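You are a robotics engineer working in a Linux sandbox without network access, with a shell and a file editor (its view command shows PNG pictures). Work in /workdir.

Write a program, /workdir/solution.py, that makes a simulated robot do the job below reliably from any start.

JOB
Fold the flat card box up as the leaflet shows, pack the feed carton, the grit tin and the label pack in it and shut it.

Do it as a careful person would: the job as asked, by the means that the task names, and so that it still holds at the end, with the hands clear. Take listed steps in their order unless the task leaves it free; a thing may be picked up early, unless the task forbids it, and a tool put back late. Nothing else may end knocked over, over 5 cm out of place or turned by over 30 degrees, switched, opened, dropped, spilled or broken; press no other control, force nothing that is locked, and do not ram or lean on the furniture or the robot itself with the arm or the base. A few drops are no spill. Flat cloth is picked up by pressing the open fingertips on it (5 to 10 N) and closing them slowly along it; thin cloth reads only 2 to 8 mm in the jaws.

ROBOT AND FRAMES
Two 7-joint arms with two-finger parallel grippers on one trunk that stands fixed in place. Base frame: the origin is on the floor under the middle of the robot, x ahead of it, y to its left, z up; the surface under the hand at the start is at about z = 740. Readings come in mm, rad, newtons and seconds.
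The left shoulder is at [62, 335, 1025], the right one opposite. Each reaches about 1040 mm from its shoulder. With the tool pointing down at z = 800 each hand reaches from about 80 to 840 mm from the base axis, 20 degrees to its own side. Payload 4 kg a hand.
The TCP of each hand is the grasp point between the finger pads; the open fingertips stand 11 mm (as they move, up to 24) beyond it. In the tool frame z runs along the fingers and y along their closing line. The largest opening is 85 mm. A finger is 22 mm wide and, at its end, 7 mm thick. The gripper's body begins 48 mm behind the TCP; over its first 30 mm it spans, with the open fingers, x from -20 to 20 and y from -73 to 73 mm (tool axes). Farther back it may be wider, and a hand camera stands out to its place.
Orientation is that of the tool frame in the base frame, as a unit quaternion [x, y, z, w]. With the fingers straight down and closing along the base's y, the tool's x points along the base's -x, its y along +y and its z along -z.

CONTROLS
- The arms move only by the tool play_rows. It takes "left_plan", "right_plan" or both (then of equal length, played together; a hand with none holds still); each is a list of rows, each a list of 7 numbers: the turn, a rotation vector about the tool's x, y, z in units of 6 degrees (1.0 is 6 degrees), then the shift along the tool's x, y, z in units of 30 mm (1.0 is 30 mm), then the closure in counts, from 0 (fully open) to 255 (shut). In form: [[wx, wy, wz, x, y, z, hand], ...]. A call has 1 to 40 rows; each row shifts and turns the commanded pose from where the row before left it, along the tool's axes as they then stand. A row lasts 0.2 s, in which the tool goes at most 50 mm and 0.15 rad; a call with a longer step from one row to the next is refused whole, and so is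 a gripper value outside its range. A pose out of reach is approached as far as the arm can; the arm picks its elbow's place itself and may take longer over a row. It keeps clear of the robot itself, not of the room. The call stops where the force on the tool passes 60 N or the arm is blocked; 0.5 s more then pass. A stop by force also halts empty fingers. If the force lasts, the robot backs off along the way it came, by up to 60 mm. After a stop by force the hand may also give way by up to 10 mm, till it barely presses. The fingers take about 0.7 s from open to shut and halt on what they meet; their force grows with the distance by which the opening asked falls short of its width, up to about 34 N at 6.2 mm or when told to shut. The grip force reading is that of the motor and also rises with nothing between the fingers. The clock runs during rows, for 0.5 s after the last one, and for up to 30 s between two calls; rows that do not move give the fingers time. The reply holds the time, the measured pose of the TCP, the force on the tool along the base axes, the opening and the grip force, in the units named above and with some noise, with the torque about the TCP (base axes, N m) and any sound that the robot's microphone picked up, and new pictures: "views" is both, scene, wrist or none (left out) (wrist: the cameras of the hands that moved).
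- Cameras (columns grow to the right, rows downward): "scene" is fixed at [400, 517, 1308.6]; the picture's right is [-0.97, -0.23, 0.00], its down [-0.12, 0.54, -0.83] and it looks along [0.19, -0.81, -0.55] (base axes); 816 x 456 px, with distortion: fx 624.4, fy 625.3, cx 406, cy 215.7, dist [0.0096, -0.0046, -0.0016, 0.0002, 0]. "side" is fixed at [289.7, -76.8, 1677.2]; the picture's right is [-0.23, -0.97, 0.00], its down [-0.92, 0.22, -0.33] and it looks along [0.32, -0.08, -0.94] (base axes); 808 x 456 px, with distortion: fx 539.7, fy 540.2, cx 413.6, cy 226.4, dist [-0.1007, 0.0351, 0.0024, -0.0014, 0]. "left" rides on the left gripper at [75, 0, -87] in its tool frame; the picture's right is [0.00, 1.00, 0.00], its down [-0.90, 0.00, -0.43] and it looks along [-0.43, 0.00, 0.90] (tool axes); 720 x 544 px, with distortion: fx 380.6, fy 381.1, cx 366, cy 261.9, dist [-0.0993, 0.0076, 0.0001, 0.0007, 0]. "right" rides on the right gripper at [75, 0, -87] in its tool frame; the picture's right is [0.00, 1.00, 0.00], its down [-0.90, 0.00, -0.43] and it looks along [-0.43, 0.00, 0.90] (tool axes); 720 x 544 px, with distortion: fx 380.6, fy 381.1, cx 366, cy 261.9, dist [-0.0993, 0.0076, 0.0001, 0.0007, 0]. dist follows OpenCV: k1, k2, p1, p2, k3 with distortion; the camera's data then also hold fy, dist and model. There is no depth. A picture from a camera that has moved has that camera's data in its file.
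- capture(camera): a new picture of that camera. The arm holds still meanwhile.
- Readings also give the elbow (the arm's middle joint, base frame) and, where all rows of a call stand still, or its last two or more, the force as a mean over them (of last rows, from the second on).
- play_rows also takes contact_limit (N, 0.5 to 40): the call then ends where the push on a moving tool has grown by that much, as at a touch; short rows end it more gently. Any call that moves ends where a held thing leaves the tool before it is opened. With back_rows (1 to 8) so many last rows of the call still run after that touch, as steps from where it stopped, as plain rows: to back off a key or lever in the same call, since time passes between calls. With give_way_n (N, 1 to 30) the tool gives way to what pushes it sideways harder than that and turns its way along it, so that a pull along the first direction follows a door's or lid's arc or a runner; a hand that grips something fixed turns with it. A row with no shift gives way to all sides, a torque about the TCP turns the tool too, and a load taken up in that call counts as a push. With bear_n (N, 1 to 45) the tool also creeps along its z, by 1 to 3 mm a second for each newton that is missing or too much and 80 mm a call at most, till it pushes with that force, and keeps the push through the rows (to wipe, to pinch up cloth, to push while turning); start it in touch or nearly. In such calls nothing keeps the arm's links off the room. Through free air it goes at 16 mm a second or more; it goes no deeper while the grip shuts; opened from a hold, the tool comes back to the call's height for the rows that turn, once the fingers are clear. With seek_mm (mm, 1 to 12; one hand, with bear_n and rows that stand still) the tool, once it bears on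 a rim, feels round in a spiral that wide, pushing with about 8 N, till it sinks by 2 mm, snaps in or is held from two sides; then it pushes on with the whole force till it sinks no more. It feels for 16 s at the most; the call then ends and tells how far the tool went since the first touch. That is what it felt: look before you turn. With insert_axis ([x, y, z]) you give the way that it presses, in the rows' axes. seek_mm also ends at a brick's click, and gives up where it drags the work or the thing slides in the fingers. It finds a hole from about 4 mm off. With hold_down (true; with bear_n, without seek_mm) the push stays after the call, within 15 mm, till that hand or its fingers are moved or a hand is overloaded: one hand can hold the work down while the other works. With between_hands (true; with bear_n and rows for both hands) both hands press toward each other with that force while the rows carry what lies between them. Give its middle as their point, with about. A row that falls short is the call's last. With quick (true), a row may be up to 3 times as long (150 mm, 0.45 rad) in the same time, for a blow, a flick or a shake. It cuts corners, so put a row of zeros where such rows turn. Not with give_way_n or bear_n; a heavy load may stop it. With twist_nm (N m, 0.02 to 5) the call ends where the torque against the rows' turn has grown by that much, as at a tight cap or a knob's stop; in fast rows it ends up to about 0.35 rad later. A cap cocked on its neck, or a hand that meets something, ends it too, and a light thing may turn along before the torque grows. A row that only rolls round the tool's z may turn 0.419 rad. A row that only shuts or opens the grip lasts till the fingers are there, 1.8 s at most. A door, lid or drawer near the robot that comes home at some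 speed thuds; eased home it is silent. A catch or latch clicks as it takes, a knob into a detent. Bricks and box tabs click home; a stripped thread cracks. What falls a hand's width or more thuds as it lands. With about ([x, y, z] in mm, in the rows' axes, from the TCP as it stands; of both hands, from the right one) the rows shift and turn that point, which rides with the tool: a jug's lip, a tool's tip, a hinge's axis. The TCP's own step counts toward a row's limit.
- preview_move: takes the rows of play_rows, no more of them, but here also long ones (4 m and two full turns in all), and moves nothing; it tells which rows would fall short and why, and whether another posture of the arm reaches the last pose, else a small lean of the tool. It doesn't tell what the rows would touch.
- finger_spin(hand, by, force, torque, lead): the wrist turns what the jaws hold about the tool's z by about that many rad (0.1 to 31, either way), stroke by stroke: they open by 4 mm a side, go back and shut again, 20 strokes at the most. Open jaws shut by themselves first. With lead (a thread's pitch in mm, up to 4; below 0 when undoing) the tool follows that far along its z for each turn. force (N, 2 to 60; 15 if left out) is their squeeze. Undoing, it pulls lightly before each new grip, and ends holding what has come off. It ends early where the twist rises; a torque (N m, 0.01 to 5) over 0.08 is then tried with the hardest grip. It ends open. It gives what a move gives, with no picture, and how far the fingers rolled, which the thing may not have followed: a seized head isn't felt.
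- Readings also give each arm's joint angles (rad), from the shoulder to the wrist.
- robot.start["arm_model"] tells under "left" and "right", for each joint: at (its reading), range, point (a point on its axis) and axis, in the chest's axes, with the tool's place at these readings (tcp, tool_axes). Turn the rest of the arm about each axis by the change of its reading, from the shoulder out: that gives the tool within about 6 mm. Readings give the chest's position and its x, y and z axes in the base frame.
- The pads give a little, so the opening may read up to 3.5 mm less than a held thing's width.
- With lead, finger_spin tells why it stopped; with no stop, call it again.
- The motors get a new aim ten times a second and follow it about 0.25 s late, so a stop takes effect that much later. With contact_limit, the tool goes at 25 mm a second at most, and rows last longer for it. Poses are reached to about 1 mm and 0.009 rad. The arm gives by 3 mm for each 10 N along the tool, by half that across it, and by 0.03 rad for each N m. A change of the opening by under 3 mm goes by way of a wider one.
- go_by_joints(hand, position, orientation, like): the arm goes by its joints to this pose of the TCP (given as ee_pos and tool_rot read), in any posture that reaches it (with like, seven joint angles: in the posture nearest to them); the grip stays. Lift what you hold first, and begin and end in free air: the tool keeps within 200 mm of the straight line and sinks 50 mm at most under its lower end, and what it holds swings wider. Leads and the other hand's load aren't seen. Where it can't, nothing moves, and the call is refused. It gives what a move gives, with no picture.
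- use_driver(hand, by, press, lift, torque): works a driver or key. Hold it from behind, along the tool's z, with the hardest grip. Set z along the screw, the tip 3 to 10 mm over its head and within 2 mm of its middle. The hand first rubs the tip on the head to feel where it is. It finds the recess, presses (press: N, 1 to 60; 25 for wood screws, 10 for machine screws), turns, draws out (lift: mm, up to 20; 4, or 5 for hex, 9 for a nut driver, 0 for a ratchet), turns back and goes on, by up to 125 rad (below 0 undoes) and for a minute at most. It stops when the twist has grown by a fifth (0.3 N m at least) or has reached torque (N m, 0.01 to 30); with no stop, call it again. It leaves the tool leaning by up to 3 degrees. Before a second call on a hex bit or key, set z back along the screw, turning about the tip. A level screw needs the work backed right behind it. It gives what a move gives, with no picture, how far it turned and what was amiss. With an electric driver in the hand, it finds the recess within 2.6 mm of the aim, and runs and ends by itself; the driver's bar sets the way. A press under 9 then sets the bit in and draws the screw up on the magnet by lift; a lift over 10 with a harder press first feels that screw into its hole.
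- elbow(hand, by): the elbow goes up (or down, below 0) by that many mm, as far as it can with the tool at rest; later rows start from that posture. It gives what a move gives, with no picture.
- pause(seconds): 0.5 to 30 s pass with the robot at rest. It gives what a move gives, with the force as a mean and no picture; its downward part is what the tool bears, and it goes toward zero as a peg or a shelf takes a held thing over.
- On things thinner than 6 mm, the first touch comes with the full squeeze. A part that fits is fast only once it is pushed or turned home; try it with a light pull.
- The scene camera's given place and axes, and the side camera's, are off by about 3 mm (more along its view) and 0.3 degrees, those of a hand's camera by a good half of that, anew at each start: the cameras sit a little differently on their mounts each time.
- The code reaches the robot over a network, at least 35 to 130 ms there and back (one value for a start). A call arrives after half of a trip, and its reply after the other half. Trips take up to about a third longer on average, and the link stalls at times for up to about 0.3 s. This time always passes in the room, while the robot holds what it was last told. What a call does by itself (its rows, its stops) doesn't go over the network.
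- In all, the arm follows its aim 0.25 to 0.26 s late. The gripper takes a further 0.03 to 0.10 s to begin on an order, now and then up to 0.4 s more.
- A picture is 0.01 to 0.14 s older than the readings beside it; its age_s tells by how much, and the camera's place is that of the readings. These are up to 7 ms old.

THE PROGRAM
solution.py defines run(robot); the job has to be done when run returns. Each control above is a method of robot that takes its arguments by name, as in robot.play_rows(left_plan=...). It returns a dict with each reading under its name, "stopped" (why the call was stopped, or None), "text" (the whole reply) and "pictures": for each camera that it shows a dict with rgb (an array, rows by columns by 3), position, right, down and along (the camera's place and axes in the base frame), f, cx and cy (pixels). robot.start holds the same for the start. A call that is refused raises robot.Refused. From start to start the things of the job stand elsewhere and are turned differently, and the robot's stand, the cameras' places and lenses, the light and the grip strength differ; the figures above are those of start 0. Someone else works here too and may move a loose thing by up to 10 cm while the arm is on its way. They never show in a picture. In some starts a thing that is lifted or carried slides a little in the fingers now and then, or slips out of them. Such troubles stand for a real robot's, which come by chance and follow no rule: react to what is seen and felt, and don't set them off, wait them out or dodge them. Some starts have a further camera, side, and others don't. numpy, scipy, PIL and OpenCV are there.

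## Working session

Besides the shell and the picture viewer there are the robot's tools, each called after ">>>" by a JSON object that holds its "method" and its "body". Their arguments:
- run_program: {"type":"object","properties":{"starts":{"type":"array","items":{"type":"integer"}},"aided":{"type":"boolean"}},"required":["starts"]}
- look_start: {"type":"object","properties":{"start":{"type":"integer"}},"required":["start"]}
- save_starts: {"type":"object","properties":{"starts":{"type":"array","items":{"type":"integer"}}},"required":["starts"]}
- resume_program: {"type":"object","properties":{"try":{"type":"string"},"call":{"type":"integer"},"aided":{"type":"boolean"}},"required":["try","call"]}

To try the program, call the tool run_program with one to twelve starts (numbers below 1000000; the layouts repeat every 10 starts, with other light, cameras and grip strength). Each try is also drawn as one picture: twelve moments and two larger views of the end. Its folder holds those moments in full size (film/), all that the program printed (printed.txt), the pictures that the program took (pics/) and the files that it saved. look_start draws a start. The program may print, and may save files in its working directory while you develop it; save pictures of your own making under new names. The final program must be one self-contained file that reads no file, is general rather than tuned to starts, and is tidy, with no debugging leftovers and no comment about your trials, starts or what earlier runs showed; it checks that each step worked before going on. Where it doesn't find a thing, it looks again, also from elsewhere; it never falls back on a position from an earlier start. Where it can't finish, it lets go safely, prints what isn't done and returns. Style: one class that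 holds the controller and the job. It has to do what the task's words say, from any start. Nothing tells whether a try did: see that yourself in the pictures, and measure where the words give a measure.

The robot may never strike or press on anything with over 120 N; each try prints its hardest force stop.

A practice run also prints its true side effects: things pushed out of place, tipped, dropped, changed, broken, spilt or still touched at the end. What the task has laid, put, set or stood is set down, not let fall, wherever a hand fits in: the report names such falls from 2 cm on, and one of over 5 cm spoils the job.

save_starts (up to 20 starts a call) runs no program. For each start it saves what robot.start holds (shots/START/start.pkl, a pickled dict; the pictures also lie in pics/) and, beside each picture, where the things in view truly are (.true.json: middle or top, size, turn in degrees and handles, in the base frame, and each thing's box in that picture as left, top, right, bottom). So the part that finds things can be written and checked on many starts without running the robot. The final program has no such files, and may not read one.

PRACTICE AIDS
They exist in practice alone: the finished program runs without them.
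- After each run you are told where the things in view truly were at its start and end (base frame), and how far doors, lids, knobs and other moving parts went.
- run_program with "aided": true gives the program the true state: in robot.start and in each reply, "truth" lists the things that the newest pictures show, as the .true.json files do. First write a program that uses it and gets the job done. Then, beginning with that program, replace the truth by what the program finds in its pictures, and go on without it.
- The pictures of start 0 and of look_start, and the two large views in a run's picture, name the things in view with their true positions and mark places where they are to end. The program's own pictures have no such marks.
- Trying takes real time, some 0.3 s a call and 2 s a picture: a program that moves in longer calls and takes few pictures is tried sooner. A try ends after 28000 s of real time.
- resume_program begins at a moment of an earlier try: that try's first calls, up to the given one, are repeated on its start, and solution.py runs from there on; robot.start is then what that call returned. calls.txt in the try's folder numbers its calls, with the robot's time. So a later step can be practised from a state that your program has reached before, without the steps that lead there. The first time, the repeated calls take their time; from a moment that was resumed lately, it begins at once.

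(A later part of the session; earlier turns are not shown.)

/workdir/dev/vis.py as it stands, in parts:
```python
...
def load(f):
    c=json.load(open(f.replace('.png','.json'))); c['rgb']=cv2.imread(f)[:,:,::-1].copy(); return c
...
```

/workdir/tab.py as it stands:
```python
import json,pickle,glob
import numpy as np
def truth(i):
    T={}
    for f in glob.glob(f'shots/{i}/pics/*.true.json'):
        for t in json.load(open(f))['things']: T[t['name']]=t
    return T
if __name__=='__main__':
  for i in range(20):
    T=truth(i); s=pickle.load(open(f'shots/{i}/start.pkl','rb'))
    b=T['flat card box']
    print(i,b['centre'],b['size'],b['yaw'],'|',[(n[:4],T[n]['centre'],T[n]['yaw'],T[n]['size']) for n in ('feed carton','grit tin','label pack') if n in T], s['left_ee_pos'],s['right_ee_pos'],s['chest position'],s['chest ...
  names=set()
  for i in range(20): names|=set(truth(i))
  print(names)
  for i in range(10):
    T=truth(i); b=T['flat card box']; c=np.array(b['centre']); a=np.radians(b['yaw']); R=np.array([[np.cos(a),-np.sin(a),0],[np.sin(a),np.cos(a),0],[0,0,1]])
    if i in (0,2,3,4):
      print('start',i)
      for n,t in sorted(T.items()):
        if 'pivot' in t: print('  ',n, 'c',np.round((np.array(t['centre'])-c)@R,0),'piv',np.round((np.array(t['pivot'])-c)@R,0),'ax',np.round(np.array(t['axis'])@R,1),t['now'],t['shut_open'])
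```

>>> {"method": "resume_program", "body": {"try": "039_start1", "call": 206, "aided": true}}

```text
start 1: the program ran to its end; ended at 520 s after 37 calls; force stops 0; side effects: kit box is still touched; picture: runs/041_start1/film.png
truly, at the start (base frame, mm): flat card box middle [533.0, -49.0, 741.0], turned 9.0 degrees; feed carton middle [764.0, 108.0, 749.0], turned 61.0 degrees; flat card box inside top [533.0, -47.0, 743.0], turned 9.0 degrees; grit tin middle [709.0, 216.0, 749.0], turned 13.0 degrees; label pack middle [724.0, -26.0, 749.0], turned -91.0 degrees; flat card box front wall middle [549.0, -144.0, 741.0], turned to -0.0 degrees (shut 90.0, open 0.0); flat card box wall top middle [553.0, -171.0, 741.0], turned to -0.0 degrees (shut 90.0, open 0.0); flat card box inner wall middle [557.0, -199.0, 741.0], turned to 0.0 degrees (shut 90.0, open 0.0); flat card box left front ear middle [444.0, -162.0, 741.0], turned to -0.0 degrees (shut 90.0, open 0.0); flat card box left side middle [428.0, -66.0, 741.0], turned to -0.0 degrees (shut 90.0, open 0.0); flat card box right front ear middle [653.0, -128.0, 741.0], turned to -0.0 degrees (shut 90.0, open 0.0); flat card box right side middle [638.0, -32.0, 741.0], turned to -0.0 degrees (shut 90.0, open 0.0); flat card box back wall middle [518.0, 46.0, 741.0], turned to -0.0 degrees (shut 90.0, open 0.0); flat card box left back ear middle [413.0, 29.0, 741.0], turned to 0.0 degrees (shut 90.0, open 0.0); flat card box lid flap middle [490.0, 221.0, 741.0], turned to 0.0 degrees (shut 90.0, open 0.0); flat card box right back ear middle [623.0, 63.0, 741.0], turned to 0.0 degrees (shut 90.0, open 0.0)
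truly, at the end (base frame, mm): flat card box middle [542.0, -76.0, 741.0], turned 7.0 degrees; feed carton middle [764.0, 108.0, 749.0], turned 61.0 degrees; flat card box inside top [541.0, -74.0, 743.0], turned 7.0 degrees; grit tin middle [709.0, 216.0, 749.0], turned 13.0 degrees; label pack middle [724.0, -26.0, 749.0], turned -91.0 degrees; flat card box inner wall middle [550.0, -140.0, 767.0], turned to 94.6 degrees (shut 90.0, open 0.0); flat card box left side middle [460.0, -86.0, 766.0], turned to 89.1 degrees (shut 90.0, open 0.0); flat card box front wall middle [551.0, -147.0, 766.0], turned to 89.4 degrees (shut 90.0, open 0.0); flat card box wall top middle [551.0, -144.0, 791.0], turned to 84.6 degrees (shut 90.0, open 0.0); flat card box left back ear middle [479.0, -17.0, 766.0], turned to 93.3 degrees (shut 90.0, open 0.0); flat card box right back ear middle [586.0, -3.0, 765.0], turned to 93.6 degrees (shut 90.0, open 0.0); flat card box right side middle [622.0, -65.0, 766.0], turned to 91.2 degrees (shut 90.0, open 0.0); flat card box right front ear middle [602.0, -137.0, 765.0], turned to 89.6 degrees (shut 90.0, open 0.0); flat card box back wall middle [529.0, 20.0, 743.0], turned to 4.4 degrees (shut 90.0, open 0.0); flat card box lid flap middle [511.0, 160.0, 801.0], turned to 103.1 degrees (shut 90.0, open 0.0); flat card box left lid wing middle [443.0, 95.0, 783.0], turned to 95.5 degrees (shut 90.0, open 0.0)
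truly, parts that move: flat card box front wall turns from 90 (shut) to 0 (open) degrees: -0 at the start, -0 to 89.4 on the way, 89.4 at the end; flat card box wall top turns from 90 (shut) to 0 (open) degrees: -0 at the start, -0 to 84.8 on the way, 84.6 at the end; flat card box inner wall turns from 90 (shut) to 0 (open) degrees: 0 at the start, 0 to 94.6 on the way, 94.6 at the end; flat card box left front ear turns from 90 (shut) to 0 (open) degrees: -0 at the start, -0 to -0 on the way, -0 at the end; flat card box left side turns from 90 (shut) to 0 (open) degrees: -0 at the start, -0 to 89.2 on the way, 89.1 at the end; flat card box right front ear turns from 90 (shut) to 0 (open) degrees: -0 at the start, -0 to 89.6 on the way, 89.6 at the end; flat card box right side turns from 90 (shut) to 0 (open) degrees: -0 at the start, -0 to 91.3 on the way, 91.2 at the end; flat card box back wall turns from 90 (shut) to 0 (open) degrees: -0 at the start, -0.2 to 23.3 on the way, 4.4 at the end
1  l:[ -9.8 316.   69.2] F[1.1 0.  0.2] r:[  0.5 154.8   3.1] F[-11.4  -6.7  48. ] [0, 0, 2] 8.0  iw=94.3 lbe=93.3 ls=89.2 rbe=93.7 rlw=96.2 rs=91.3 wt=84.8
4 down l:[-122.5  211.2    1.5] F[-3.2 -0.   8.7] [0, 1, 2] 8.0  
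5 push l:[-118.1  211.7    1. ] F[-14.4  -1.8  12.4] [0, 1, 2] 8.0  
6 lifted l:[-103.6  213.2   29.3] F[-13.9   3.4   6.4] [1, 1, 2] 8.0  llw=44.1
7 off l:[-122.8  210.7   30.1] F[ 0.7 -0.3  0.4] [1, 1, 2] 8.0  llw=17.6
10 over l:[-45.9 210.4  11.3] F[-1.4 -1.   2.8] [1, 0, 2] 8.0  llw=164.8
11 rest l:[-110.2  211.    66.5] F[-0.3  0.2  0.1] [1, 0, 2] 8.0  llw=95.6
17 down l:[  1.2 301.    1.1] F[-0.6  1.6  3.5] [0, 0, 2] 8.0  
19 push l:[  2.1 294.8   0.4] F[-1.9 14.7  6.1] [0, 0, 2] 8.0  
20 lifted l:[  1.9 280.6  31.9] F[-1.3 11.7  8.4] [0, 0, 2] 8.0  lff=49.7
21 off l:[  0.3 301.8  31.4] F[ 0.8 -0.  -0.8] [0, 0, 2] 8.0  lff=20.8
24 over l:[  1.5 223.7   6.8] F[-2.1  5.4 12.2] [0, 0, 2] 8.0  lff=172.0
25 rest l:[  2.1 291.   66.8] F[-0.1  0.6  0.9] [0, 0, 2] 8.0  lff=103.6
29 hold r:[-7.6 11.   2.9] F[-13.6  -5.6  43.7] [0, 0, 1] 8.0  fw=89.4
31 down l:[  2.3 263.    0.6] F[-1.3  1.9  5.5] [0, 0, 1] 8.0  
33 push l:[  2.6 254.6   0.3] F[0.3 5.4 3.9] [0, 0, 1] 8.0  
34 lifted l:[  1.  211.5 113. ] F[ 0.5  0.7 -0.3] [1, 0, 1] 8.0  bw=21.7 l=23.1
35 a60 l:[  0.  165.7 144.5] F[0.9 0.8 0.2] [1, 0, 1] 8.0  bw=23.3 l=44.9
36 a75 l:[  1.5 122.4 162.3] F[ 0.2 -0.   0.7] [2, 0, 1] 7.0  bw=4.4
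37  l:[  1.4 133.4 162.3] F[ 0.2 -0.   0.7] r:[-5.4 11.3  2.9] F[-10.1  -3.4  41.5] [2, 0, 1] 7.0
```

```bash
cd /workdir; python - <<'EOF'
import pickle,numpy as np
from tab import truth
from scipy.spatial.transform import Rotation as R
np.set_printoptions(precision=1,suppress=True,linewidth=200)
for i in range(20):
    s=pickle.load(open(f'shots/{i}/start.pkl','rb')); T=truth(i)
    o=f"{i} z{T['flat card box']['centre'][2]:.0f} ch{np.round(s['chest position']).astype(int).tolist()} {list(s['pictures'])[1:]}"
    for h in ('left','right'):
        M=R.from_quat(s[h+'_tool_rot']).as_matrix()
        o+=f" | {np.round(s[h+'_ee_pos']).astype(int).tolist()} z{M[:,2]} q{np.array(s[h+'_joint angles'])}"
    if i<10 or i in (10,11): print(o)
print([truth(i)['flat card box']['centre'][2] for i in range(20)])
print(s.keys()); print({k:(v if k!='rgb' else v.shape) for k,v in s['pictures']['left'].items()})
EOF
grep -h "^joints" runs/024_start1/printed.txt
```

```text
0 z741 ch[0, 0, 1025] ['right', 'left', 'side'] | [450, 91, 1080] z[ 0.  0. -1.] q[ 0.3  0.4 -0.4  1.3  0.1  1.5  2.5] | [430, -333, 1068] z[ 0.  0. -1.] q[ 2.1 -0.7  1.3  1.7  0.7  1.6  2.4]
1 z741 ch[0, 0, 1025] ['right', 'left', 'side'] | [473, 268, 1060] z[ 0.  0. -1.] q[-0.5  0.4 -1.   1.5  0.4  1.4  2.6] | [524, -146, 979] z[ 0.  0. -1.] q[ 0.   0.6 -0.6  1.4  0.4  1.3  2.5]
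2 z741 ch[0, 0, 1025] ['right', 'left', 'side'] | [509, 190, 998] z[ 0.  0. -1.] q[-0.1  0.5 -0.6  1.5  0.3  1.3  2.6] | [484, -248, 990] z[ 0.  0. -1.] q[-0.4  0.5 -0.9  1.6  0.4  1.2  2.6]
3 z741 ch[0, 0, 1025] ['right', 'left', 'side'] | [532, 110, 984] z[ 0.  0. -1.] q[ 0.2  0.6 -0.5  1.3  0.3  1.3  2.5] | [532, -332, 992] z[ 0.  0. -1.] q[-0.6  0.7 -1.1  1.5  0.6  1.4  2.6]
4 z741 ch[0, 0, 1025] ['right', 'left', 'side'] | [513, 179, 998] z[ 0.  0. -1.] q[-0.1  0.5 -0.6  1.4  0.3  1.3  2.6] | [481, -254, 996] z[ 0.  0. -1.] q[-0.4  0.5 -0.9  1.6  0.4  1.3  2.6]
5 z741 ch[0, 0, 1025] ['right', 'left', 'side'] | [443, 125, 1043] z[ 0.  0. -1.] q[-0.   0.4 -0.8  1.5  0.3  1.4  2.4] | [431, -160, 1073] z[ 0.  0. -1.] q[-0.1  0.3 -0.8  1.5  0.2  1.4  2.5]
6 z741 ch[0, 0, 1025] ['right', 'left', 'side'] | [542, 316, 991] z[ 0.  0. -1.] q[-0.6  0.7 -1.1  1.4  0.6  1.4  2.6] | [504, -203, 1037] z[ 0.  0. -1.] q[-0.2  0.5 -0.9  1.4  0.4  1.4  2.5]
7 z741 ch[0, 0, 1025] ['right', 'left', 'side'] | [505, 200, 992] z[ 0.  0. -1.] q[-0.2  0.5 -0.7  1.5  0.4  1.3  2.5] | [490, -234, 1057] z[ 0.  0. -1.] q[-0.5  0.6 -1.2  1.4  0.5  1.5  2.5]
8 z741 ch[0, 0, 1025] ['right', 'left', 'side'] | [488, 238, 1038] z[ 0.  0. -1.] q[-0.1  0.4 -0.5  1.5  0.2  1.3  2.8] | [441, -130, 1062] z[ 0.  0. -1.] q[ 0.   0.4 -0.7  1.4  0.2  1.4  2.4]
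9 z741 ch[0, 0, 1025] ['right', 'left', 'side'] | [505, 200, 1048] z[ 0.  0. -1.] q[-0.2  0.5 -0.8  1.4  0.4  1.4  2.6] | [484, -248, 1066] z[ 0.  0. -1.] q[-0.5  0.6 -1.3  1.4  0.5  1.5  2.5]
10 z741 ch[0, 0, 1025] ['right', 'left', 'side'] | [451, 88, 1065] z[ 0.  0. -1.] q[ 0.3  0.4 -0.4  1.3  0.1  1.4  2.5] | [459, -292, 1073] z[ 0.  0. -1.] q[-0.8  0.6 -1.4  1.5  0.6  1.6  2.5]
11 z741 ch[0, 0, 1025] ['right', 'left', 'side'] | [547, 279, 975] z[ 0.  0. -1.] q[-0.5  0.7 -1.   1.4  0.6  1.3  2.6] | [426, -173, 1078] z[ 0.  0. -1.] q[-0.2  0.3 -0.8  1.5  0.2  1.4  2.5]
[741.0, 741.0, 741.0, 741.0, 741.0, 741.0, 741.0, 741.0, 741.0, 741.0, 741.0, 741.0, 741.0, 741.0, 741.0, 741.0, 741.0, 741.0, 741.0, 741.0]
dict_keys(['stopped', 'text', 't', 'left_ee_pos', 'left_tool_rot', 'left_force', 'left_torque', 'left_finger_gap', 'left_gripper_force', 'left_joint angles', 'left_elbow', 'right_ee_pos', 'right_tool_rot', 'right_force', 'right_torque', 'right_finger_gap', 'right_gripper_force', 'right_joint angles', 'right_elbow', 'chest position', 'chest axes', 'pictures', 'arm_model'])
{'position': array([ 357.4,  155.5, 1169. ]), 'right': array([-0.,  1.,  0.]), 'down': array([0.9, 0. , 0.4]), 'along': array([ 0.4,  0. , -0.9]), 'f': 380.6, 'cx': 366.0, 'cy': 261.9, 'fy': 381.1, 'dist': array([-0.1,  0. ,  0. ,  0. ,  0. ]), 'model': 'radial', 'age_s': 0.038, 'rgb': (544, 720, 3)}
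joints left [-0.22, 0.81, -0.7, 1.85, -0.7, 0.37, 0.24] 0.0 [-0.211, 0.801, -0.688, 1.845, -0.702, 0.375, 0.246]
joints right [0.19, 0.5, -0.48, 1.96, 0.11, 0.66, -0.54] 0.0 [0.204, 0.496, -0.459, 1.96, 0.094, 0.654, -0.518]
```

```bash
cd /workdir; ls; ls dev; wc -l dev/base.py dev/p1.py dev/p2.py; cat dev/base.py
```

```text
dev
pics
runs
shots
solution.py
start0
tab.py
base.py
e1.py
e10.py
e11.py
e12.py
e13.py
e14.py
e15.py
e16.py
e17.py
e18.py
e19.py
e2.py
e20.py
e21.py
e22.py
e23.py
e24.py
e25.py
e26.py
e27.py
e28.py
e29.py
e3.py
e30.py
e31.py
e32.py
e4.py
e5.py
e6.py
e7.py
e8.py
e9.py
mont.py
p1.py
p2.py
top.py
vis.py
  126 dev/base.py
  115 dev/p1.py
   61 dev/p2.py
  302 total
import numpy as np, cv2, pickle
from scipy.spatial.transform import Rotation as Rot
np.set_printoptions(precision=1,suppress=True,linewidth=200)
def unit(v):
    v=np.asarray(v,float); return v/np.linalg.norm(v)
def frame(z,y):
    z=unit(z); y=np.asarray(y,float); y=unit(y-z*(y@z)); return np.column_stack([np.cross(y,z),y,z])
def framex(z,x):
    z=unit(z); x=np.asarray(x,float); x=unit(x-z*(x@z)); return np.column_stack([x,np.cross(z,x),z])
def rot(ax,deg): return Rot.from_rotvec(unit(ax)*np.radians(deg)).as_matrix()
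def sd(a): return np.sin(np.radians(a))
def cd(a): return np.cos(np.radians(a))
PTS=np.array([[60,330,-128.4],[60,335.35,0],[60,341.72,210.4],[60,335.35,420.77],[60,328.98,629.2],[60,328.85,735.1],[60,328.66,902.6],[60,328.66,1044.6]])
AX=np.array([[0,0,-1],[0,1,0],[0,0,1],[0,1,0],[0,0,1],[0,1,0],[0,0,1.]])
LO=np.array([-3.054,-2.199,-3.054,0.035,-3.054,-2.042,-3.054]); HI=np.array([3.054,2.199,3.054,2.53,3.054,2.042,3.054])
def fk(h,q):
    P=PTS.copy(); A=AX.copy()
    if h=='right': P[:,1]*=-1; A[:,2]*=-1
    P[:,2]+=1024.8; T=np.diag([-1.,-1,1])
    for j in range(7):
        R=cv2.Rodrigues(A[j]*q[j])[0]
        P[j+1:]=(P[j+1:]-P[j])@R.T+P[j]; A[j+1:]=A[j+1:]@R.T; T=R@T
    return P,A,T
def ik(h,p,R,q0=None,it=60):
    best=None
    for q7 in ((0,2,-2) if q0 is None else (None,)):
        q=np.array([0.,0.7,-0.3,1.3,0.2,1.2,q7]) if q0 is None else np.array(q0,float)
        for i in range(it):
            P,A,T=fk(h,q)
            e=np.r_[(p-P[7])/300,Rot.from_matrix(R@T.T).as_rotvec()]
            if np.linalg.norm(e)<1e-4 and i>15: break
            J=np.vstack([np.cross(A,P[7]-P[:7]).T/300,A.T])
            Ji=J.T@np.linalg.inv(J@J.T+1e-3*np.eye(6))
            g=np.zeros(7); g[2]=-0.5-q[2]
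            dq=Ji@e+(np.eye(7)-Ji@J)@g*(0.3 if i<15 else 0)
            q=q+dq*min(1,0.4/np.abs(dq).max()); q[6]=(q[6]+np.pi)%(2*np.pi)-np.pi; q=np.clip(q,LO,HI)
        err=np.linalg.norm(e)
        if best is None or err<best[1]-1e-3: best=(q,err)
    return best
class Base:
    def __init__(s,robot):
        s.r=robot; s.last=robot.start; s.truth={}; s.ang={}
        s.grip={h:(0 if s.last[h+'_finger_gap']>80 else 255) for h in ('left','right')}
        s.cmd={}
        s.note(robot.start)
        s.O=np.zeros(3); s.B=np.eye(3)
    def note(s,r):
        if 'left_ee_pos' in r: s.last=r
        s.now={}; s.n=getattr(s,'n',-1)+1
        for t in (r.get('truth') or []):
            s.truth[t['name']]=t
            if 'now' in t: s.now[t['name'][14:]]=t['now']
        return r
    def setbox(s):
        t=s.truth['flat card box']; s.O=np.array([t['centre'][0],t['centre'][1],740.]); s.B=rot([0,0,1],t['yaw'])
    def pose(s,h):
        return np.array(s.last[h+'_ee_pos'],float), Rot.from_quat(s.last[h+'_tool_rot']).as_matrix()
    def bpose(s,h):
        p,R=s.pose(h); return s.B.T@(p-s.O), s.B.T@R
    def rows(s,h,wps,step=40,ang=0.12):
        p,R=s.cmd.get(h) or s.pose(h); rows=[]
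        for (p1,R1) in wps:
            p1=np.asarray(p1,float)
            rv=Rot.from_matrix(R.T@R1).as_rotvec()
            n=int(max(1,np.ceil(np.linalg.norm(p1-p)/step),np.ceil(np.linalg.norm(rv)/ang)))
            d=(p1-p)/n
            for i in range(n):
                rows.append([float(x) for x in list(np.degrees(rv/n)/6)+list(R.T@d/30)+[s.grip[h]]])
                R=R@Rot.from_rotvec(rv/n).as_matrix()
            p=p1
        s.cmd[h]=(p,R)
        return rows
    def play(s,plans,**kw):
        n=max(len(v) for v in plans.values())
        for h in plans: plans[h]=plans[h]+[[0.]*6+[s.grip[h]]]*(n-len(plans[h]))
        for i in range(0,n,40):
            r=s.note(s.r.play_rows(**{h+'_plan':v[i:i+40] for h,v in plans.items()},**kw))
            for l in r['text'].split('\n'):
                if not l.startswith(('t:','left_','right_','chest','left joints','right joints')): print('   !',l[:200])
            if r['stopped'] or 'out of reach' in r['text'] or 'bear_n' in kw:
                for h in plans: s.cmd.pop(h,None)
            if r['stopped']: break
        return r
    def go(s,h,p,R,step=40,ang=0.12,**kw):
        return s.play({h:s.rows(h,[(p,R)],step,ang)},**kw)
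    def W(s,p,R,off):
        R=s.B@R; return s.O+s.B@np.asarray(p,float)-R@np.asarray(off,float),R
    def path(s,h,pts,R,off=(0,0,24),step=40,ang=0.12,**kw):
        Rs=R if isinstance(R,list) else [R]*len(pts)
        return s.play({h:s.rows(h,[s.W(p,Q,off) for p,Q in zip(pts,Rs)],step,ang)},**kw)
    def joints(s,h,p,R,off=(0,0,24)):
        p,R=s.W(p,R,off); q,e=ik(h,p,R)
        r=s.note(s.r.go_by_joints(hand=h,position=[float(x) for x in p],orientation=[float(x) for x in Rot.from_matrix(R).as_quat()],like=[float(x) for x in q]))
        s.cmd[h]=(p,R)
        print('joints',h,np.round(q,2).tolist(),round(e,4),r[h+'_joint angles'])
    def tip(s,h,off=(0,0,24)):
        p,R=s.bpose(h); return p+R@np.asarray(off,float)
    def force(s,h): return s.B.T@np.array(s.last[h+'_force'])
    def show(s,tag,h=None,off=(0,0,23.6)):
        t=s.truth.get('flat card box',{}); seen=getattr(s,'shown',{})
        ch={''.join(w[0] for w in k.split())+('f' if 'flap' in k else ''):v for k,v in s.now.items() if abs(v-seen.get(k,0))>0.7}
        seen.update({k:v for k,v in s.now.items() if abs(v-seen.get(k,0))>0.7}); s.shown=seen
        c=(s.B.T@(np.array(t['centre'])-s.O)).round().astype(int).tolist() if t else ''
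        print(s.n,tag,' '.join(f"{k[0]}:{s.tip(k,off if k==h else (0,0,23.6))} F{s.force(k)}" for k in ([h] if h else ['left','right'])),c,t.get('yaw'),t.get('tilt') or '',' '.join(f'{k}={v}' for k,v in sorted(ch.items())))
    def cap(s,c):
        return s.note(s.r.capture(camera=c))
    def still(s,h,n=3,**kw):
        return s.play({h:[[0.]*6+[s.grip[h]]]*n},**kw)
    def exact(s,h,p,R,off=(0,0,24),tol=0.35,n=4,axes=(1,1,1)):
        p=np.asarray(p,float); s.path(h,[p],R,off); c=p.copy()
        for i in range(n):
            e=(p-s.tip(h,off))*axes
            if np.abs(e).max()<tol: break
            c=c+e; s.path(h,[c],R,off)
        return c-p
    def press(s,h,p,R,off,F,d=(0,0,-1),k=2.5,n=6):
        d=unit(d); c=np.asarray(p,float); s.path(h,[c],R,off,step=5)
        for i in range(n):
            f=-s.force(h)@d
            if f>0.85*F: break
            c=c+d*min(6,(F-f)/k if f>2 else 4); s.path(h,[c],R,off,step=3)
        return c
    def setgrip(s,h,c):
        s.grip[h]=c; s.still(h,4)
        g=s.last[h+'_finger_gap']; return g
def ext(g): return np.sqrt(57.5**2-(g/2-5.7)**2)-33.2
```

```bash
cd /workdir; cat dev/p1.py; cat dev/p2.py
```

```text
TIP=23.6
class P(Base):
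    def ang_(s,*names): return {n:s.now.get(n) for n in names}
    def hold(s,h,p,R,F):
        s.path(h,[np.array(p)+[0,0,12]],R,(0,0,TIP))
        s.held=s.press(h,np.array(p)+[0,0,3],R,(0,0,TIP),F); s.show('hold',h)
    def lift(s,h,out,hinge,L,R,top,push,lean=2.0,far=0):
        """out: unit vector from hinge to free edge; hinge: point"""
        out=np.array(out,float); hinge=np.array(hinge,float); up=np.array([0,0,1.])
        R=rot(np.cross(up,out),lean)@R
        off=(11*np.sign(-(R[:,0]@out)),0,TIP)
        e=hinge+out*L; e[2]=0
        s.path(h,[e+out*(6+far)+up*25,e+out*(6+far)+up*4,e+out*6+up*4],R,off)
        c=s.press(h,e+out*5+up*0.5,R,off,4,k=2.5); s.show('down',h,off)
        f0=s.force(h)@out
        for i in range(5):
            f=s.force(h)@out
            if f>0.9*push: break
            c=c-out*min(14,(push-f)*0.9+(5 if i==0 else 0)); s.path(h,[c],R,off,step=4)
        s.show('push',h,off); t=s.tip(h,off); pre=(t-c)@out; sh=(t-e)@out
        pts=[]
        for a in [0,1,2,3.5,5,7,9,12]+list(np.arange(15,top+1,4)):
            r=L-pre; p=hinge+out*(sh+r*cd(a))+up*(r*sd(a)+pre*0.6*sd(a)); p[2]-=hinge[2]; pts.append(p)
        s.path(h,pts,R,off,step=10); s.show('lifted',h,off)
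        if far: return
        s.path(h,[hinge+out*(L+6)+up*pts[-1][2]],R,off,step=10); s.show('off',h,off)
    def side(s,h,sx,R):
        s.lift(h,[sx,0,0],[81.5*sx,45,1.5],48.5,R,45,15); s.setbox()
        s.crease(h,[sx,0,0],[81.5*sx,-10,1.5],48.5,R,132)
    def sup(s,R,n,yy=11):
        """offset of the finger's point that touches a face with outward normal n"""
        d=-R.T@n
        return np.array([11*np.tanh(d[0]*8),yy*np.tanh(d[1]*8),TIP])
    def ear(s,h,sx,sy,R,sig=64,top=155,hh=18,r=42,lean=0):
        u=np.array([sx*cd(sig),0,sd(sig)]); inn=np.array([-sx*sd(sig),0,cd(sig)]); a0=np.array([0,sy,0.])
        H=np.array([sx*81.5,sy*68.5,1.5])
        R=rot([0,1,0],sx*lean)@R
        def P(b):
            n=a0*sd(b)-inn*cd(b); p=H+u*hh+(a0*cd(b)+inn*sd(b))*r+n*1.5
            return p-R@(s.sup(R,n)-[0,0,TIP])
        p0=P(0)+[sx*22,0,0]; p0[2]=max(p0[2],12)
        s.path(h,[p0+[0,0,65],p0],R,(0,0,TIP))
        for seg in ([0,15,30,45,60,75,90],list(range(105,top,15))+[top]):
            s.path(h,[P(b) for b in seg],R,(0,0,TIP),step=20); s.show(f'b{seg[-1]}',h)
        s.path(h,[P(b) for b in range(top,59,-10)]+[P(55)+[0,0,60]],R,(0,0,TIP),step=30); s.show('rest',h)
    def gpath(s,h,pts,R,step=15,**kw):
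        """pts: (x,y,z,gap): place of the +Y finger's inner tip edge"""
        rows=[]; sy=np.sign(R[1,1])
        for (x,y,z,g) in pts:
            g0=s.grip[h]; g1=float(np.clip((85-g)/0.335,0,255))
            rr=s.rows(h,[s.W([x,y,z],R,(0,sy*max(g,0)/2,ext(max(g,0))-0.4))],step)
            for i,r in enumerate(rr): r[6]=g0+(g1-g0)*(i+1)/len(rr)
            s.grip[h]=g1; rows+=rr
        return s.play({h:rows},**kw)
    def crease(s,h,out,hinge,L,R,top,dwell=3,tag=''):
        out=np.array(out,float); hinge=np.array(hinge,float); up=np.array([0,0,1.])
        off=(11*np.sign(-(R[:,0]@out)),0,TIP); r=L-10
        def P(a):
            if a<=90: p=hinge+out*(L*cd(a)+1.5*sd(a)); p[2]=max(3,hinge[2]+L*sd(a)-10.5)
            else: p=hinge+out*(r*cd(a)+1.5*sd(a))+up*(r*sd(a)-1.5*cd(a))
            return p
        s.path(h,[P(0)+out*8+up*25,P(0)+out*8]+[P(a) for a in list(range(20,top,10))+[top]],R,off,step=20); s.still(h,dwell); s.show('over'+tag,h,off)
        s.path(h,[P(a) for a in range(top,49,-5)],R,off,step=20); s.show('rest',h,off)
        s.path(h,[P(45)+out*8,P(45)+out*8+up*45],R,off,step=20); s.show('rest',h,off)
    def front(s,h,R):
        off=(-11,0,TIP)
        for seg in ((50,60,70),(80,90)):
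            s.path(h,[[0,-71.5-55*cd(a)-1.5*sd(a),max(3,55*sd(a)-16)] for a in seg],R,off,step=8); s.show(f'a{seg[-1]}',h,off)
        s.path(h,[[0,-71.5-55*cd(a)-1.5*sd(a),max(3,55*sd(a)-16)] for a in (80,70,60,50,40,30)]+[[0,-140,30],[0,-140,60]],R,off,step=15); s.show('rest',h,off)
    def bpath(s,h,pts,step=15,wait=0,**kw):
        """pts: (y,z,lean,gap): place of the outer finger's inner tip edge"""
        rows=[]
        for (y,z,lam,g) in pts:
            R=framex([0,sd(lam),-cd(lam)],[1,0,0]); sy=np.sign(R[1,1])
            s.grip[h]=float(np.clip((85-g)/0.335,0,255))
            rows+=s.rows(h,[s.W([0,y,z],R,(0,-sy*max(g,0)/2,ext(max(g,0))-0.4))],step)+[[0.]*6+[s.grip[h]]]*wait
        return s.play({h:rows},**kw)
    def roll(s,h):
        s.bpath(h,[(-150,50,55,85),(-125,14,55,85)],step=30); s.show('pre',h)
        s.bpath(h,[(-71.5-26*cd(a)-1.5*sd(a),1.5+26*sd(a)-1.5*cd(a),55,85) for a in (35,50,65,80,90)],step=5); s.show('up',h); s.cap('left')
        r=30
        def K(psi):
            A=np.array([-71+r*cd(psi)+1.5*sd(psi),57-r*sd(psi)+1.5*cd(psi)]); B=np.array([-73,57-r]); d=A-B
            return (B[0],B[1],np.degrees(np.arctan2(d[1],d[0])),np.hypot(*d))
        s.bpath(h,[(-73,27,55,g) for g in (75,65,58)],wait=1); s.show('g58',h)
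        for seg in ((-15,0),(10,20,30),(40,50),(60,70)):
            s.bpath(h,[K(p) for p in seg],wait=1); s.show(f'psi{seg[-1]} g{s.last[h+"_finger_gap"]}',h); s.cap('left')
        for g in (9,5,0):
            s.bpath(h,[(-68.3-max(g,8)/2,24,0,g)],wait=2); s.show(f'g{s.last[h+"_finger_gap"]} {s.last[h+"_gripper_force"]}',h)
        s.cap('left')
    def wrap(s,h,geo,R0,k=1.0,last=10,back=75):
        """geo(t)-> hinge point at tip depth, tool z, flat direction a0, fold direction inn; t 0..1"""
        steps=[(0,66),(15,66),(30,66),(45,66),(60,66),(75,60),(90,54),(105,47),(120,39),(135,31),(150,22),(160,16),(170,last)]
        H,z,a0,inn=geo(0); sx=np.sign(R0[:,0]@inn)
        def pose(b,g,away=0):
            H,z,a0,inn=geo(b/170); g=g*k if g>20 else g
            r=(g/2-1.5*sd(b/2))/cd(b/2) if b<165 else 36*k
            m=inn*cd(b/2)-a0*sd(b/2)
            return H+m*(r*sd(b/2)-1.5*cd(b/2)-11-away),framex(z,sx*m),g
        def run(ps,step=20):
            rows=[]
            for p,R,g in ps:
                s.grip[h]=float(np.clip((85.5-g)/0.335,0,255)); rows+=s.rows(h,[s.W(p,R,(0,0,ext(g)-0.4))],step)
            s.play({h:rows})
        p,R,g=pose(0,66,16)
        run([(p-z*60,R,g),(p,R,g)],35)
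        run([pose(*q) for q in steps[:7]]); s.show('w90',h)
        run([pose(*q) for q in steps[7:]]); s.still(h,3); s.show(f'w170 g{s.last[h+"_finger_gap"]}',h)
        run([pose(*q) for q in steps[::-1] if q[0]>=back]); s.show('back',h)
        p,R,g=pose(back,60,6); run([(p,R,g+8),(p-z*55,R,g+8)],30); s.show('rest',h)
    def ear2(s,h,sx,sy,R0,s0=72,s1=88):
        def geo(t):
            sig=s0+(s1-s0)*t; u=np.array([sx*cd(sig),0,sd(sig)])
            return np.array([sx*81.5,sy*68.5,1.5])+u*24,-u,np.array([0,sy,0.]),np.array([-sx*sd(sig),0,cd(sig)])
        s.wrap(h,geo,R0)
class Q(P):
    def bp(s,h,pts,step=15,wait=0,x=0,**kw):
        """pts: (y,z,lean,gap): place of the outer finger's inner tip edge"""
        rows=[]
        for (y,z,lam,g) in pts:
            R=framex([0,sd(lam),-cd(lam)],[1,0,0]); sy=np.sign(R[1,1])
            s.grip[h]=float(np.clip((85.5-g)/0.335,0,255)); s.off=(0,-sy*max(g,0)/2,ext(max(g,0))-0.4)
            rows+=s.rows(h,[s.W([x,y,z],R,s.off)],step)+[[0.]*6+[s.grip[h]]]*wait
        return s.play({h:rows},**kw)
    def roll(s,h):
        s.bp(h,[(-160,50,52,85),(-135,14,52,85),(-118,12,52,85)],step=30); s.show('pre',h,s.off)
        r=29
        s.bp(h,[(-71.5-r*cd(a)-1.5*sd(a)+a/90*4,1.5+r*sd(a)-1.5*cd(a),52,85) for a in (35,50,65,80,90)],step=5); s.show('up',h,s.off); s.cap('left')
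        def K(psi,lag=4):
            A=np.array([-70.5+r*cd(psi)+1.5*sd(psi),57-r*sd(psi)+1.5*cd(psi)]); B=np.array([-73,57-r]); d=A-B
            return (B[0]+lag,B[1],np.degrees(np.arctan2(d[1],d[0])),np.hypot(*d))
        s.bp(h,[(-69,29,52,g) for g in (75,65,58)],wait=1); s.show('g58',h,s.off)
        for seg in ((-15,0),(10,20,30),(40,50),(60,70)):
            s.bp(h,[K(p) for p in seg],wait=1); s.show(f'psi{seg[-1]} g{s.last[h+"_finger_gap"]}',h,s.off); s.cap('left')
        for g in (9,5,0):
            s.bp(h,[(-68.3-g/2+3,26,0,g)],wait=2); s.show(f'g{s.last[h+"_finger_gap"]} {s.last[h+"_gripper_force"]}',h,s.off)
        s.cap('left')
    def crease2(s,h,out,hinge,L,R,top,dwell=0,start=0,end=50):
        out=np.array(out,float); hinge=np.array(hinge,float); up=np.array([0,0,1.])
        off=(11*np.sign(-(R[:,0]@out)),0,TIP); r=L-10
        def P(a):
            if a<=90: p=hinge+out*(L*cd(a)+1.5*sd(a)); p[2]=max(3,hinge[2]+L*sd(a)-10.5)
            else: p=hinge+out*(r*cd(a)+1.5*sd(a))+up*(r*sd(a)-1.5*cd(a))
            return p
        s.path(h,[P(start)+out*8+up*35,P(start)+out*8]+[P(a) for a in list(range(start+20,top,10))+[top]],R,off,step=20)
        if dwell: s.note(s.r.pause(seconds=dwell))
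        s.still(h,1); s.show('over',h,off)
        s.path(h,[P(a) for a in range(top,end-1,-5)]+[P(end)+out*8,P(end)+out*8+up*45],R,off,step=20); s.show('rest',h,off)
    def wrap(s,h,geo,R0,top=150,back=75):
        steps=[q for q in [(0,66),(15,66),(30,66),(45,66),(60,66),(75,60),(90,54),(105,47),(120,39),(135,31),(150,22),(160,16),(170,10)] if q[0]<=top]
        H,z,a0,inn=geo(0); sx=np.sign(R0[:,0]@inn)
        def pose(b,g,away=0):
            H,z,a0,inn=geo(b/170)
            r=(g/2-1.5*sd(b/2))/cd(b/2) if b<165 else 36
            m=inn*cd(b/2)-a0*sd(b/2)
            return H+m*(r*sd(b/2)-1.5*cd(b/2)-11-away),framex(z,sx*m),g
        def run(ps,step=20):
            rows=[]
            for p,R,g in ps:
                s.grip[h]=float(np.clip((85.5-g)/0.335,0,255)); rows+=s.rows(h,[s.W(p,R,(0,0,ext(g)-0.4))],step)
            s.play({h:rows})
        p,R,g=pose(0,66,20)
        run([(p-z*60,R,g),(p,R,g)],35)
        run([pose(*q) for q in steps]); s.still(h,3); s.show(f'top g{s.last[h+"_finger_gap"]}',h)
        run([pose(*q) for q in steps[::-1] if q[0]>=back])
        p,R,g=pose(back,60,6); run([(p,R,g+8),(p-z*55,R,g+8)],30); s.show('rest',h)
    def ear2(s,h,sx,sy,R0,s0=86,s1=89,top=150):
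        def geo(t):
            sig=s0+(s1-s0)*t; u=np.array([sx*cd(sig),0,sd(sig)])
            return np.array([sx*81.5,sy*68.5,1.5])+u*24,-u,np.array([0,sy,0.]),np.array([-sx*sd(sig),0,cd(sig)])
        s.wrap(h,geo,R0,top)
    def rehold(s,h,F=36):
        if s.force(h)[2]>0.75*F: return
        s.cmd.pop(h,None); p,R=s.bpose(h); s.press(h,s.tip(h,(0,0,TIP)),R,(0,0,TIP),F); s.show('rehold',h)
    def unhold(s,h,up=60):
        s.cmd.pop(h,None); p,R=s.bpose(h); s.path(h,[p+[0,0,up]],R,(0,0,0))
```

```bash
cd /workdir; for f in e27 e28 e29 e30 e31 e32; do echo "#### $f"; cat dev/$f.py; done
```

```text
#### e27
def run(robot):
    b=Q(robot); b.cap('side'); b.setbox(); h='right'
    R=framex([0,sd(10),-cd(10)],[1,0,0])
    b.path(h,[[115,-10,40],[125,-10,60]],R,step=8)
    b.crease2(h,[1,0,0],[81.5,-10,1.5],48.5,R,150,20,start=50)
    b.path(h,[[100,-60,90],[-130,-60,90]],R); b.setbox()
    b.crease2(h,[-1,0,0],[-81.5,-10,1.5],48.5,R,150,20,start=50); b.setbox()
    R=framex([0,0,-1],[1,0,0])
    b.ear2(h,-1,-1,R)
    b.path(h,[[0,-110,100],[110,-90,100]],R)
    b.ear2(h,1,-1,R)
    b.grip[h]=255
    b.path(h,[[40,-150,100]],R)
    R=framex([0,0,-1],[0,-1,0])
    b.path(h,[[0,-170,90],[0,-185,40]],R); b.setbox()
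    b.lift(h,[0,-1,0],[0,-123.5,1.5],50,R,55,15,lean=1.5); b.setbox()
    b.crease2(h,[0,-1,0],[0,-126.5,3],47,R,160)
    b.lift(h,[0,-1,0],[0,-71.5,1.5],57,R,55,14,lean=1.5,far=25); b.setbox()
    b.path(h,[[0,-140,30],[0,-150,60]],R,step=8); b.show('rest',h)
    R=framex([0,sd(3),-cd(3)],[1,0,0])
    b.path(h,[[0,-180,70]],R); b.show('rest',h); b.setbox()
    b.roll(h)
    b.cap('side'); b.show('')
#### e28
def run(robot):
    b=Q(robot); b.cap('side'); b.setbox(); h='right'; b.show('')
    b.rehold('left')
    b.grip[h]=255
    R=framex([0,0,-1],[1,0,0])
    b.path(h,[[40,-150,100]],R)
    R=framex([0,0,-1],[0,-1,0])
    b.path(h,[[0,-170,90],[0,-185,40]],R); b.setbox()
    b.lift(h,[0,-1,0],[0,-123.5,1.5],50,R,55,15,lean=1.5); b.setbox()
    b.crease2(h,[0,-1,0],[0,-126.5,3],47,R,160)
    b.lift(h,[0,-1,0],[0,-71.5,1.5],57,R,55,14,lean=1.5,far=25); b.setbox()
    b.path(h,[[0,-140,30],[0,-150,60]],R,step=8); b.show('rest',h)
    R=framex([0,sd(3),-cd(3)],[1,0,0])
    b.path(h,[[0,-180,70]],R); b.show('rest',h); b.setbox()
    b.roll(h)
    b.cap('side'); b.show('')
#### e29
def run(robot):
    b=Q(robot); b.cap('side'); b.setbox(); h='right'; b.show('')
    b.cmd.clear()
    b.bp(h,[(-73,32,0,g) for g in (22,28,34)]); b.show('open',h,b.off)
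    b.rehold('left')
    b.bp(h,[(-74,z,0,g) for z,g in ((24,40),(12,44))]); b.show('low',h,b.off)
    for g in (34,28,24,20,16,12,8,0):
        b.bp(h,[(-73.5,12+(34-g)*0.1,0,g)],wait=2); b.show(f'g{b.last[h+"_finger_gap"]} {b.last[h+"_gripper_force"]}',h,b.off)
    b.cap('left')
    b.bp(h,[(-76,15,0,16)],wait=3); b.show('open',h,b.off)
    b.cap('left')
#### e30
def run(robot):
    b=Q(robot); b.cap('side'); b.setbox(); h='right'; b.show('')
    b.cmd.clear()
    b.rehold('left'); b.setbox()
    b.bp(h,[(-74,22,0,14)],wait=2); b.show('open',h,b.off)
    off=(-11,0,23.4)
    Rt=lambda t: framex([sd(t),0,-cd(t)],[1,0,0])
    b.path(h,[[-11+t*0.2,-67,20] for t in (15,30,45,55)],[Rt(t) for t in (15,30,45,55)],off); b.show('tilt',h,off)
    b.path(h,[[0,-67,14]],Rt(55),off); b.show('tilt',h,off)
    b.setgrip(h,(85.5-7.5)/0.335)
    for z in (13,10,7,4,1,-2,-5,-8,-11,-14):
        b.path(h,[[0,-67.5,z]],Rt(55),off); b.show(f'z{z} g{b.last[h+"_finger_gap"]} {b.last[h+"_gripper_force"]}',h,off)
        if b.force(h)[2]>45: break
    b.cap('left'); b.cap('side')
    b.setgrip(h,190); b.path(h,[[0,-68.3,22]],Rt(55),off); b.setgrip(h,150); b.show('open',h,off)
    b.cap('left')
#### e31
def run(robot):
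    b=Q(robot); b.cap('side'); b.setbox(); f='right'; l='left'; b.show('')
    b.cmd.clear()
    b.setgrip(f,150)
    p,R=b.bpose(f); b.path(f,[p+[0,0,70]],R,(0,0,0))
    b.unhold(l,120)
    RV=framex([0,0,-1],[1,0,0])
    b.path(l,[[0,120,130]],RV); b.setbox()
    b.grip[f]=255
    R45=framex([0,sd(45),-cd(45)],[1,0,0])
    b.path(f,[[0,-66,90]],R45); b.setbox()
    b.path(f,[[0,-64,62]],R45); b.press(f,[0,-64,56],R45,(0,0,TIP),15); b.show('hold',f); b.setbox()
    b.ear2(l,-1,1,RV,89,89,170); b.rehold(f,15); b.setbox()
    b.path(l,[[0,120,110]],RV)
    b.ear2(l,1,1,RV,89,89,170)
    b.grip[l]=255
    RW=framex([0,-sd(20),-cd(20)],[1,0,0])
    b.path(l,[[80,150,120],[140,260,100]],[RV,RW])
    b.unhold(f,60)
    R30=framex([0,sd(30),-cd(30)],[1,0,0])
    b.path(f,[[0,160,110],[0,160,30]],R30); b.setbox()
    b.hold(f,[0,160,4],R30,38)
    for sx in (1,-1):
        b.path(l,[[140*sx,260,80]],RW); b.setbox()
        b.lift(l,[sx,0,0],[77*sx,212,1.5],41,RW,50,12); b.setbox()
        b.crease2(l,[sx,0,0],[77*sx,215,1.5],41,RW,165,3); b.rehold(f)
        b.path(l,[[100*sx,280,90]],RW)
    RF=framex([0,0,-1],[0,1,0])
    b.path(l,[[0,320,60]],RF); b.setbox()
    b.unhold(f,20); b.path(f,[[0,130,30]],R30); b.hold(f,[0,130,4],R30,38)
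    b.lift(l,[0,1,0],[0,253.5,1.5],41,RF,50,14); b.setbox()
    b.crease2(l,[0,1,0],[0,253.5,1.5],41,RF,180,15)
    b.cap('side'); b.show('')
#### e32
def run(robot):
    b=Q(robot); b.cap('side'); b.setbox(); f='right'; l='left'; b.show('')
    RW=framex([0,-sd(10),-cd(10)],[1,0,0]); sx=-1
    b.path(l,[[-60,300,90],[140*sx,260,80]],RW); b.setbox()
    b.lift(l,[sx,0,0],[77*sx,210,1.5],41,RW,55,15); b.setbox()
    b.crease2(l,[sx,0,0],[77*sx,210,1.5],41,RW,165,3)
    b.path(l,[[100*sx,290,90]],RW)
    RF=framex([0,0,-1],[0,1,0])
    b.path(l,[[0,300,70]],RF); b.setbox()
    b.lift(l,[0,1,0],[0,253.5,1.5],41,RF,55,15); b.setbox()
    b.crease2(l,[0,1,0],[0,253.5,1.5],41,RF,180,15)
    b.unhold(f,100)
    R15=framex([0,sd(20),-cd(20)],[1,0,0])
    b.path(f,[[0,15,110]],R15); b.setbox(); b.hold(f,[0,15,4],R15,20); b.setbox()
    b.lift(l,[0,1,0],[0,71.5,1.5],183.5,RF,40,6,lean=1,far=1)
    off=(-11,0,TIP)
    for seg in ((45,50,55,60),(65,70,75)):
        b.path(l,[[0,71.5+182*cd(a)+1.5*sd(a),182*sd(a)-min(12,(a-40))] for a in seg],RF,off,step=10); b.show(f'a{seg[-1]}',l,off)
    b.cap('side'); b.show('')
```

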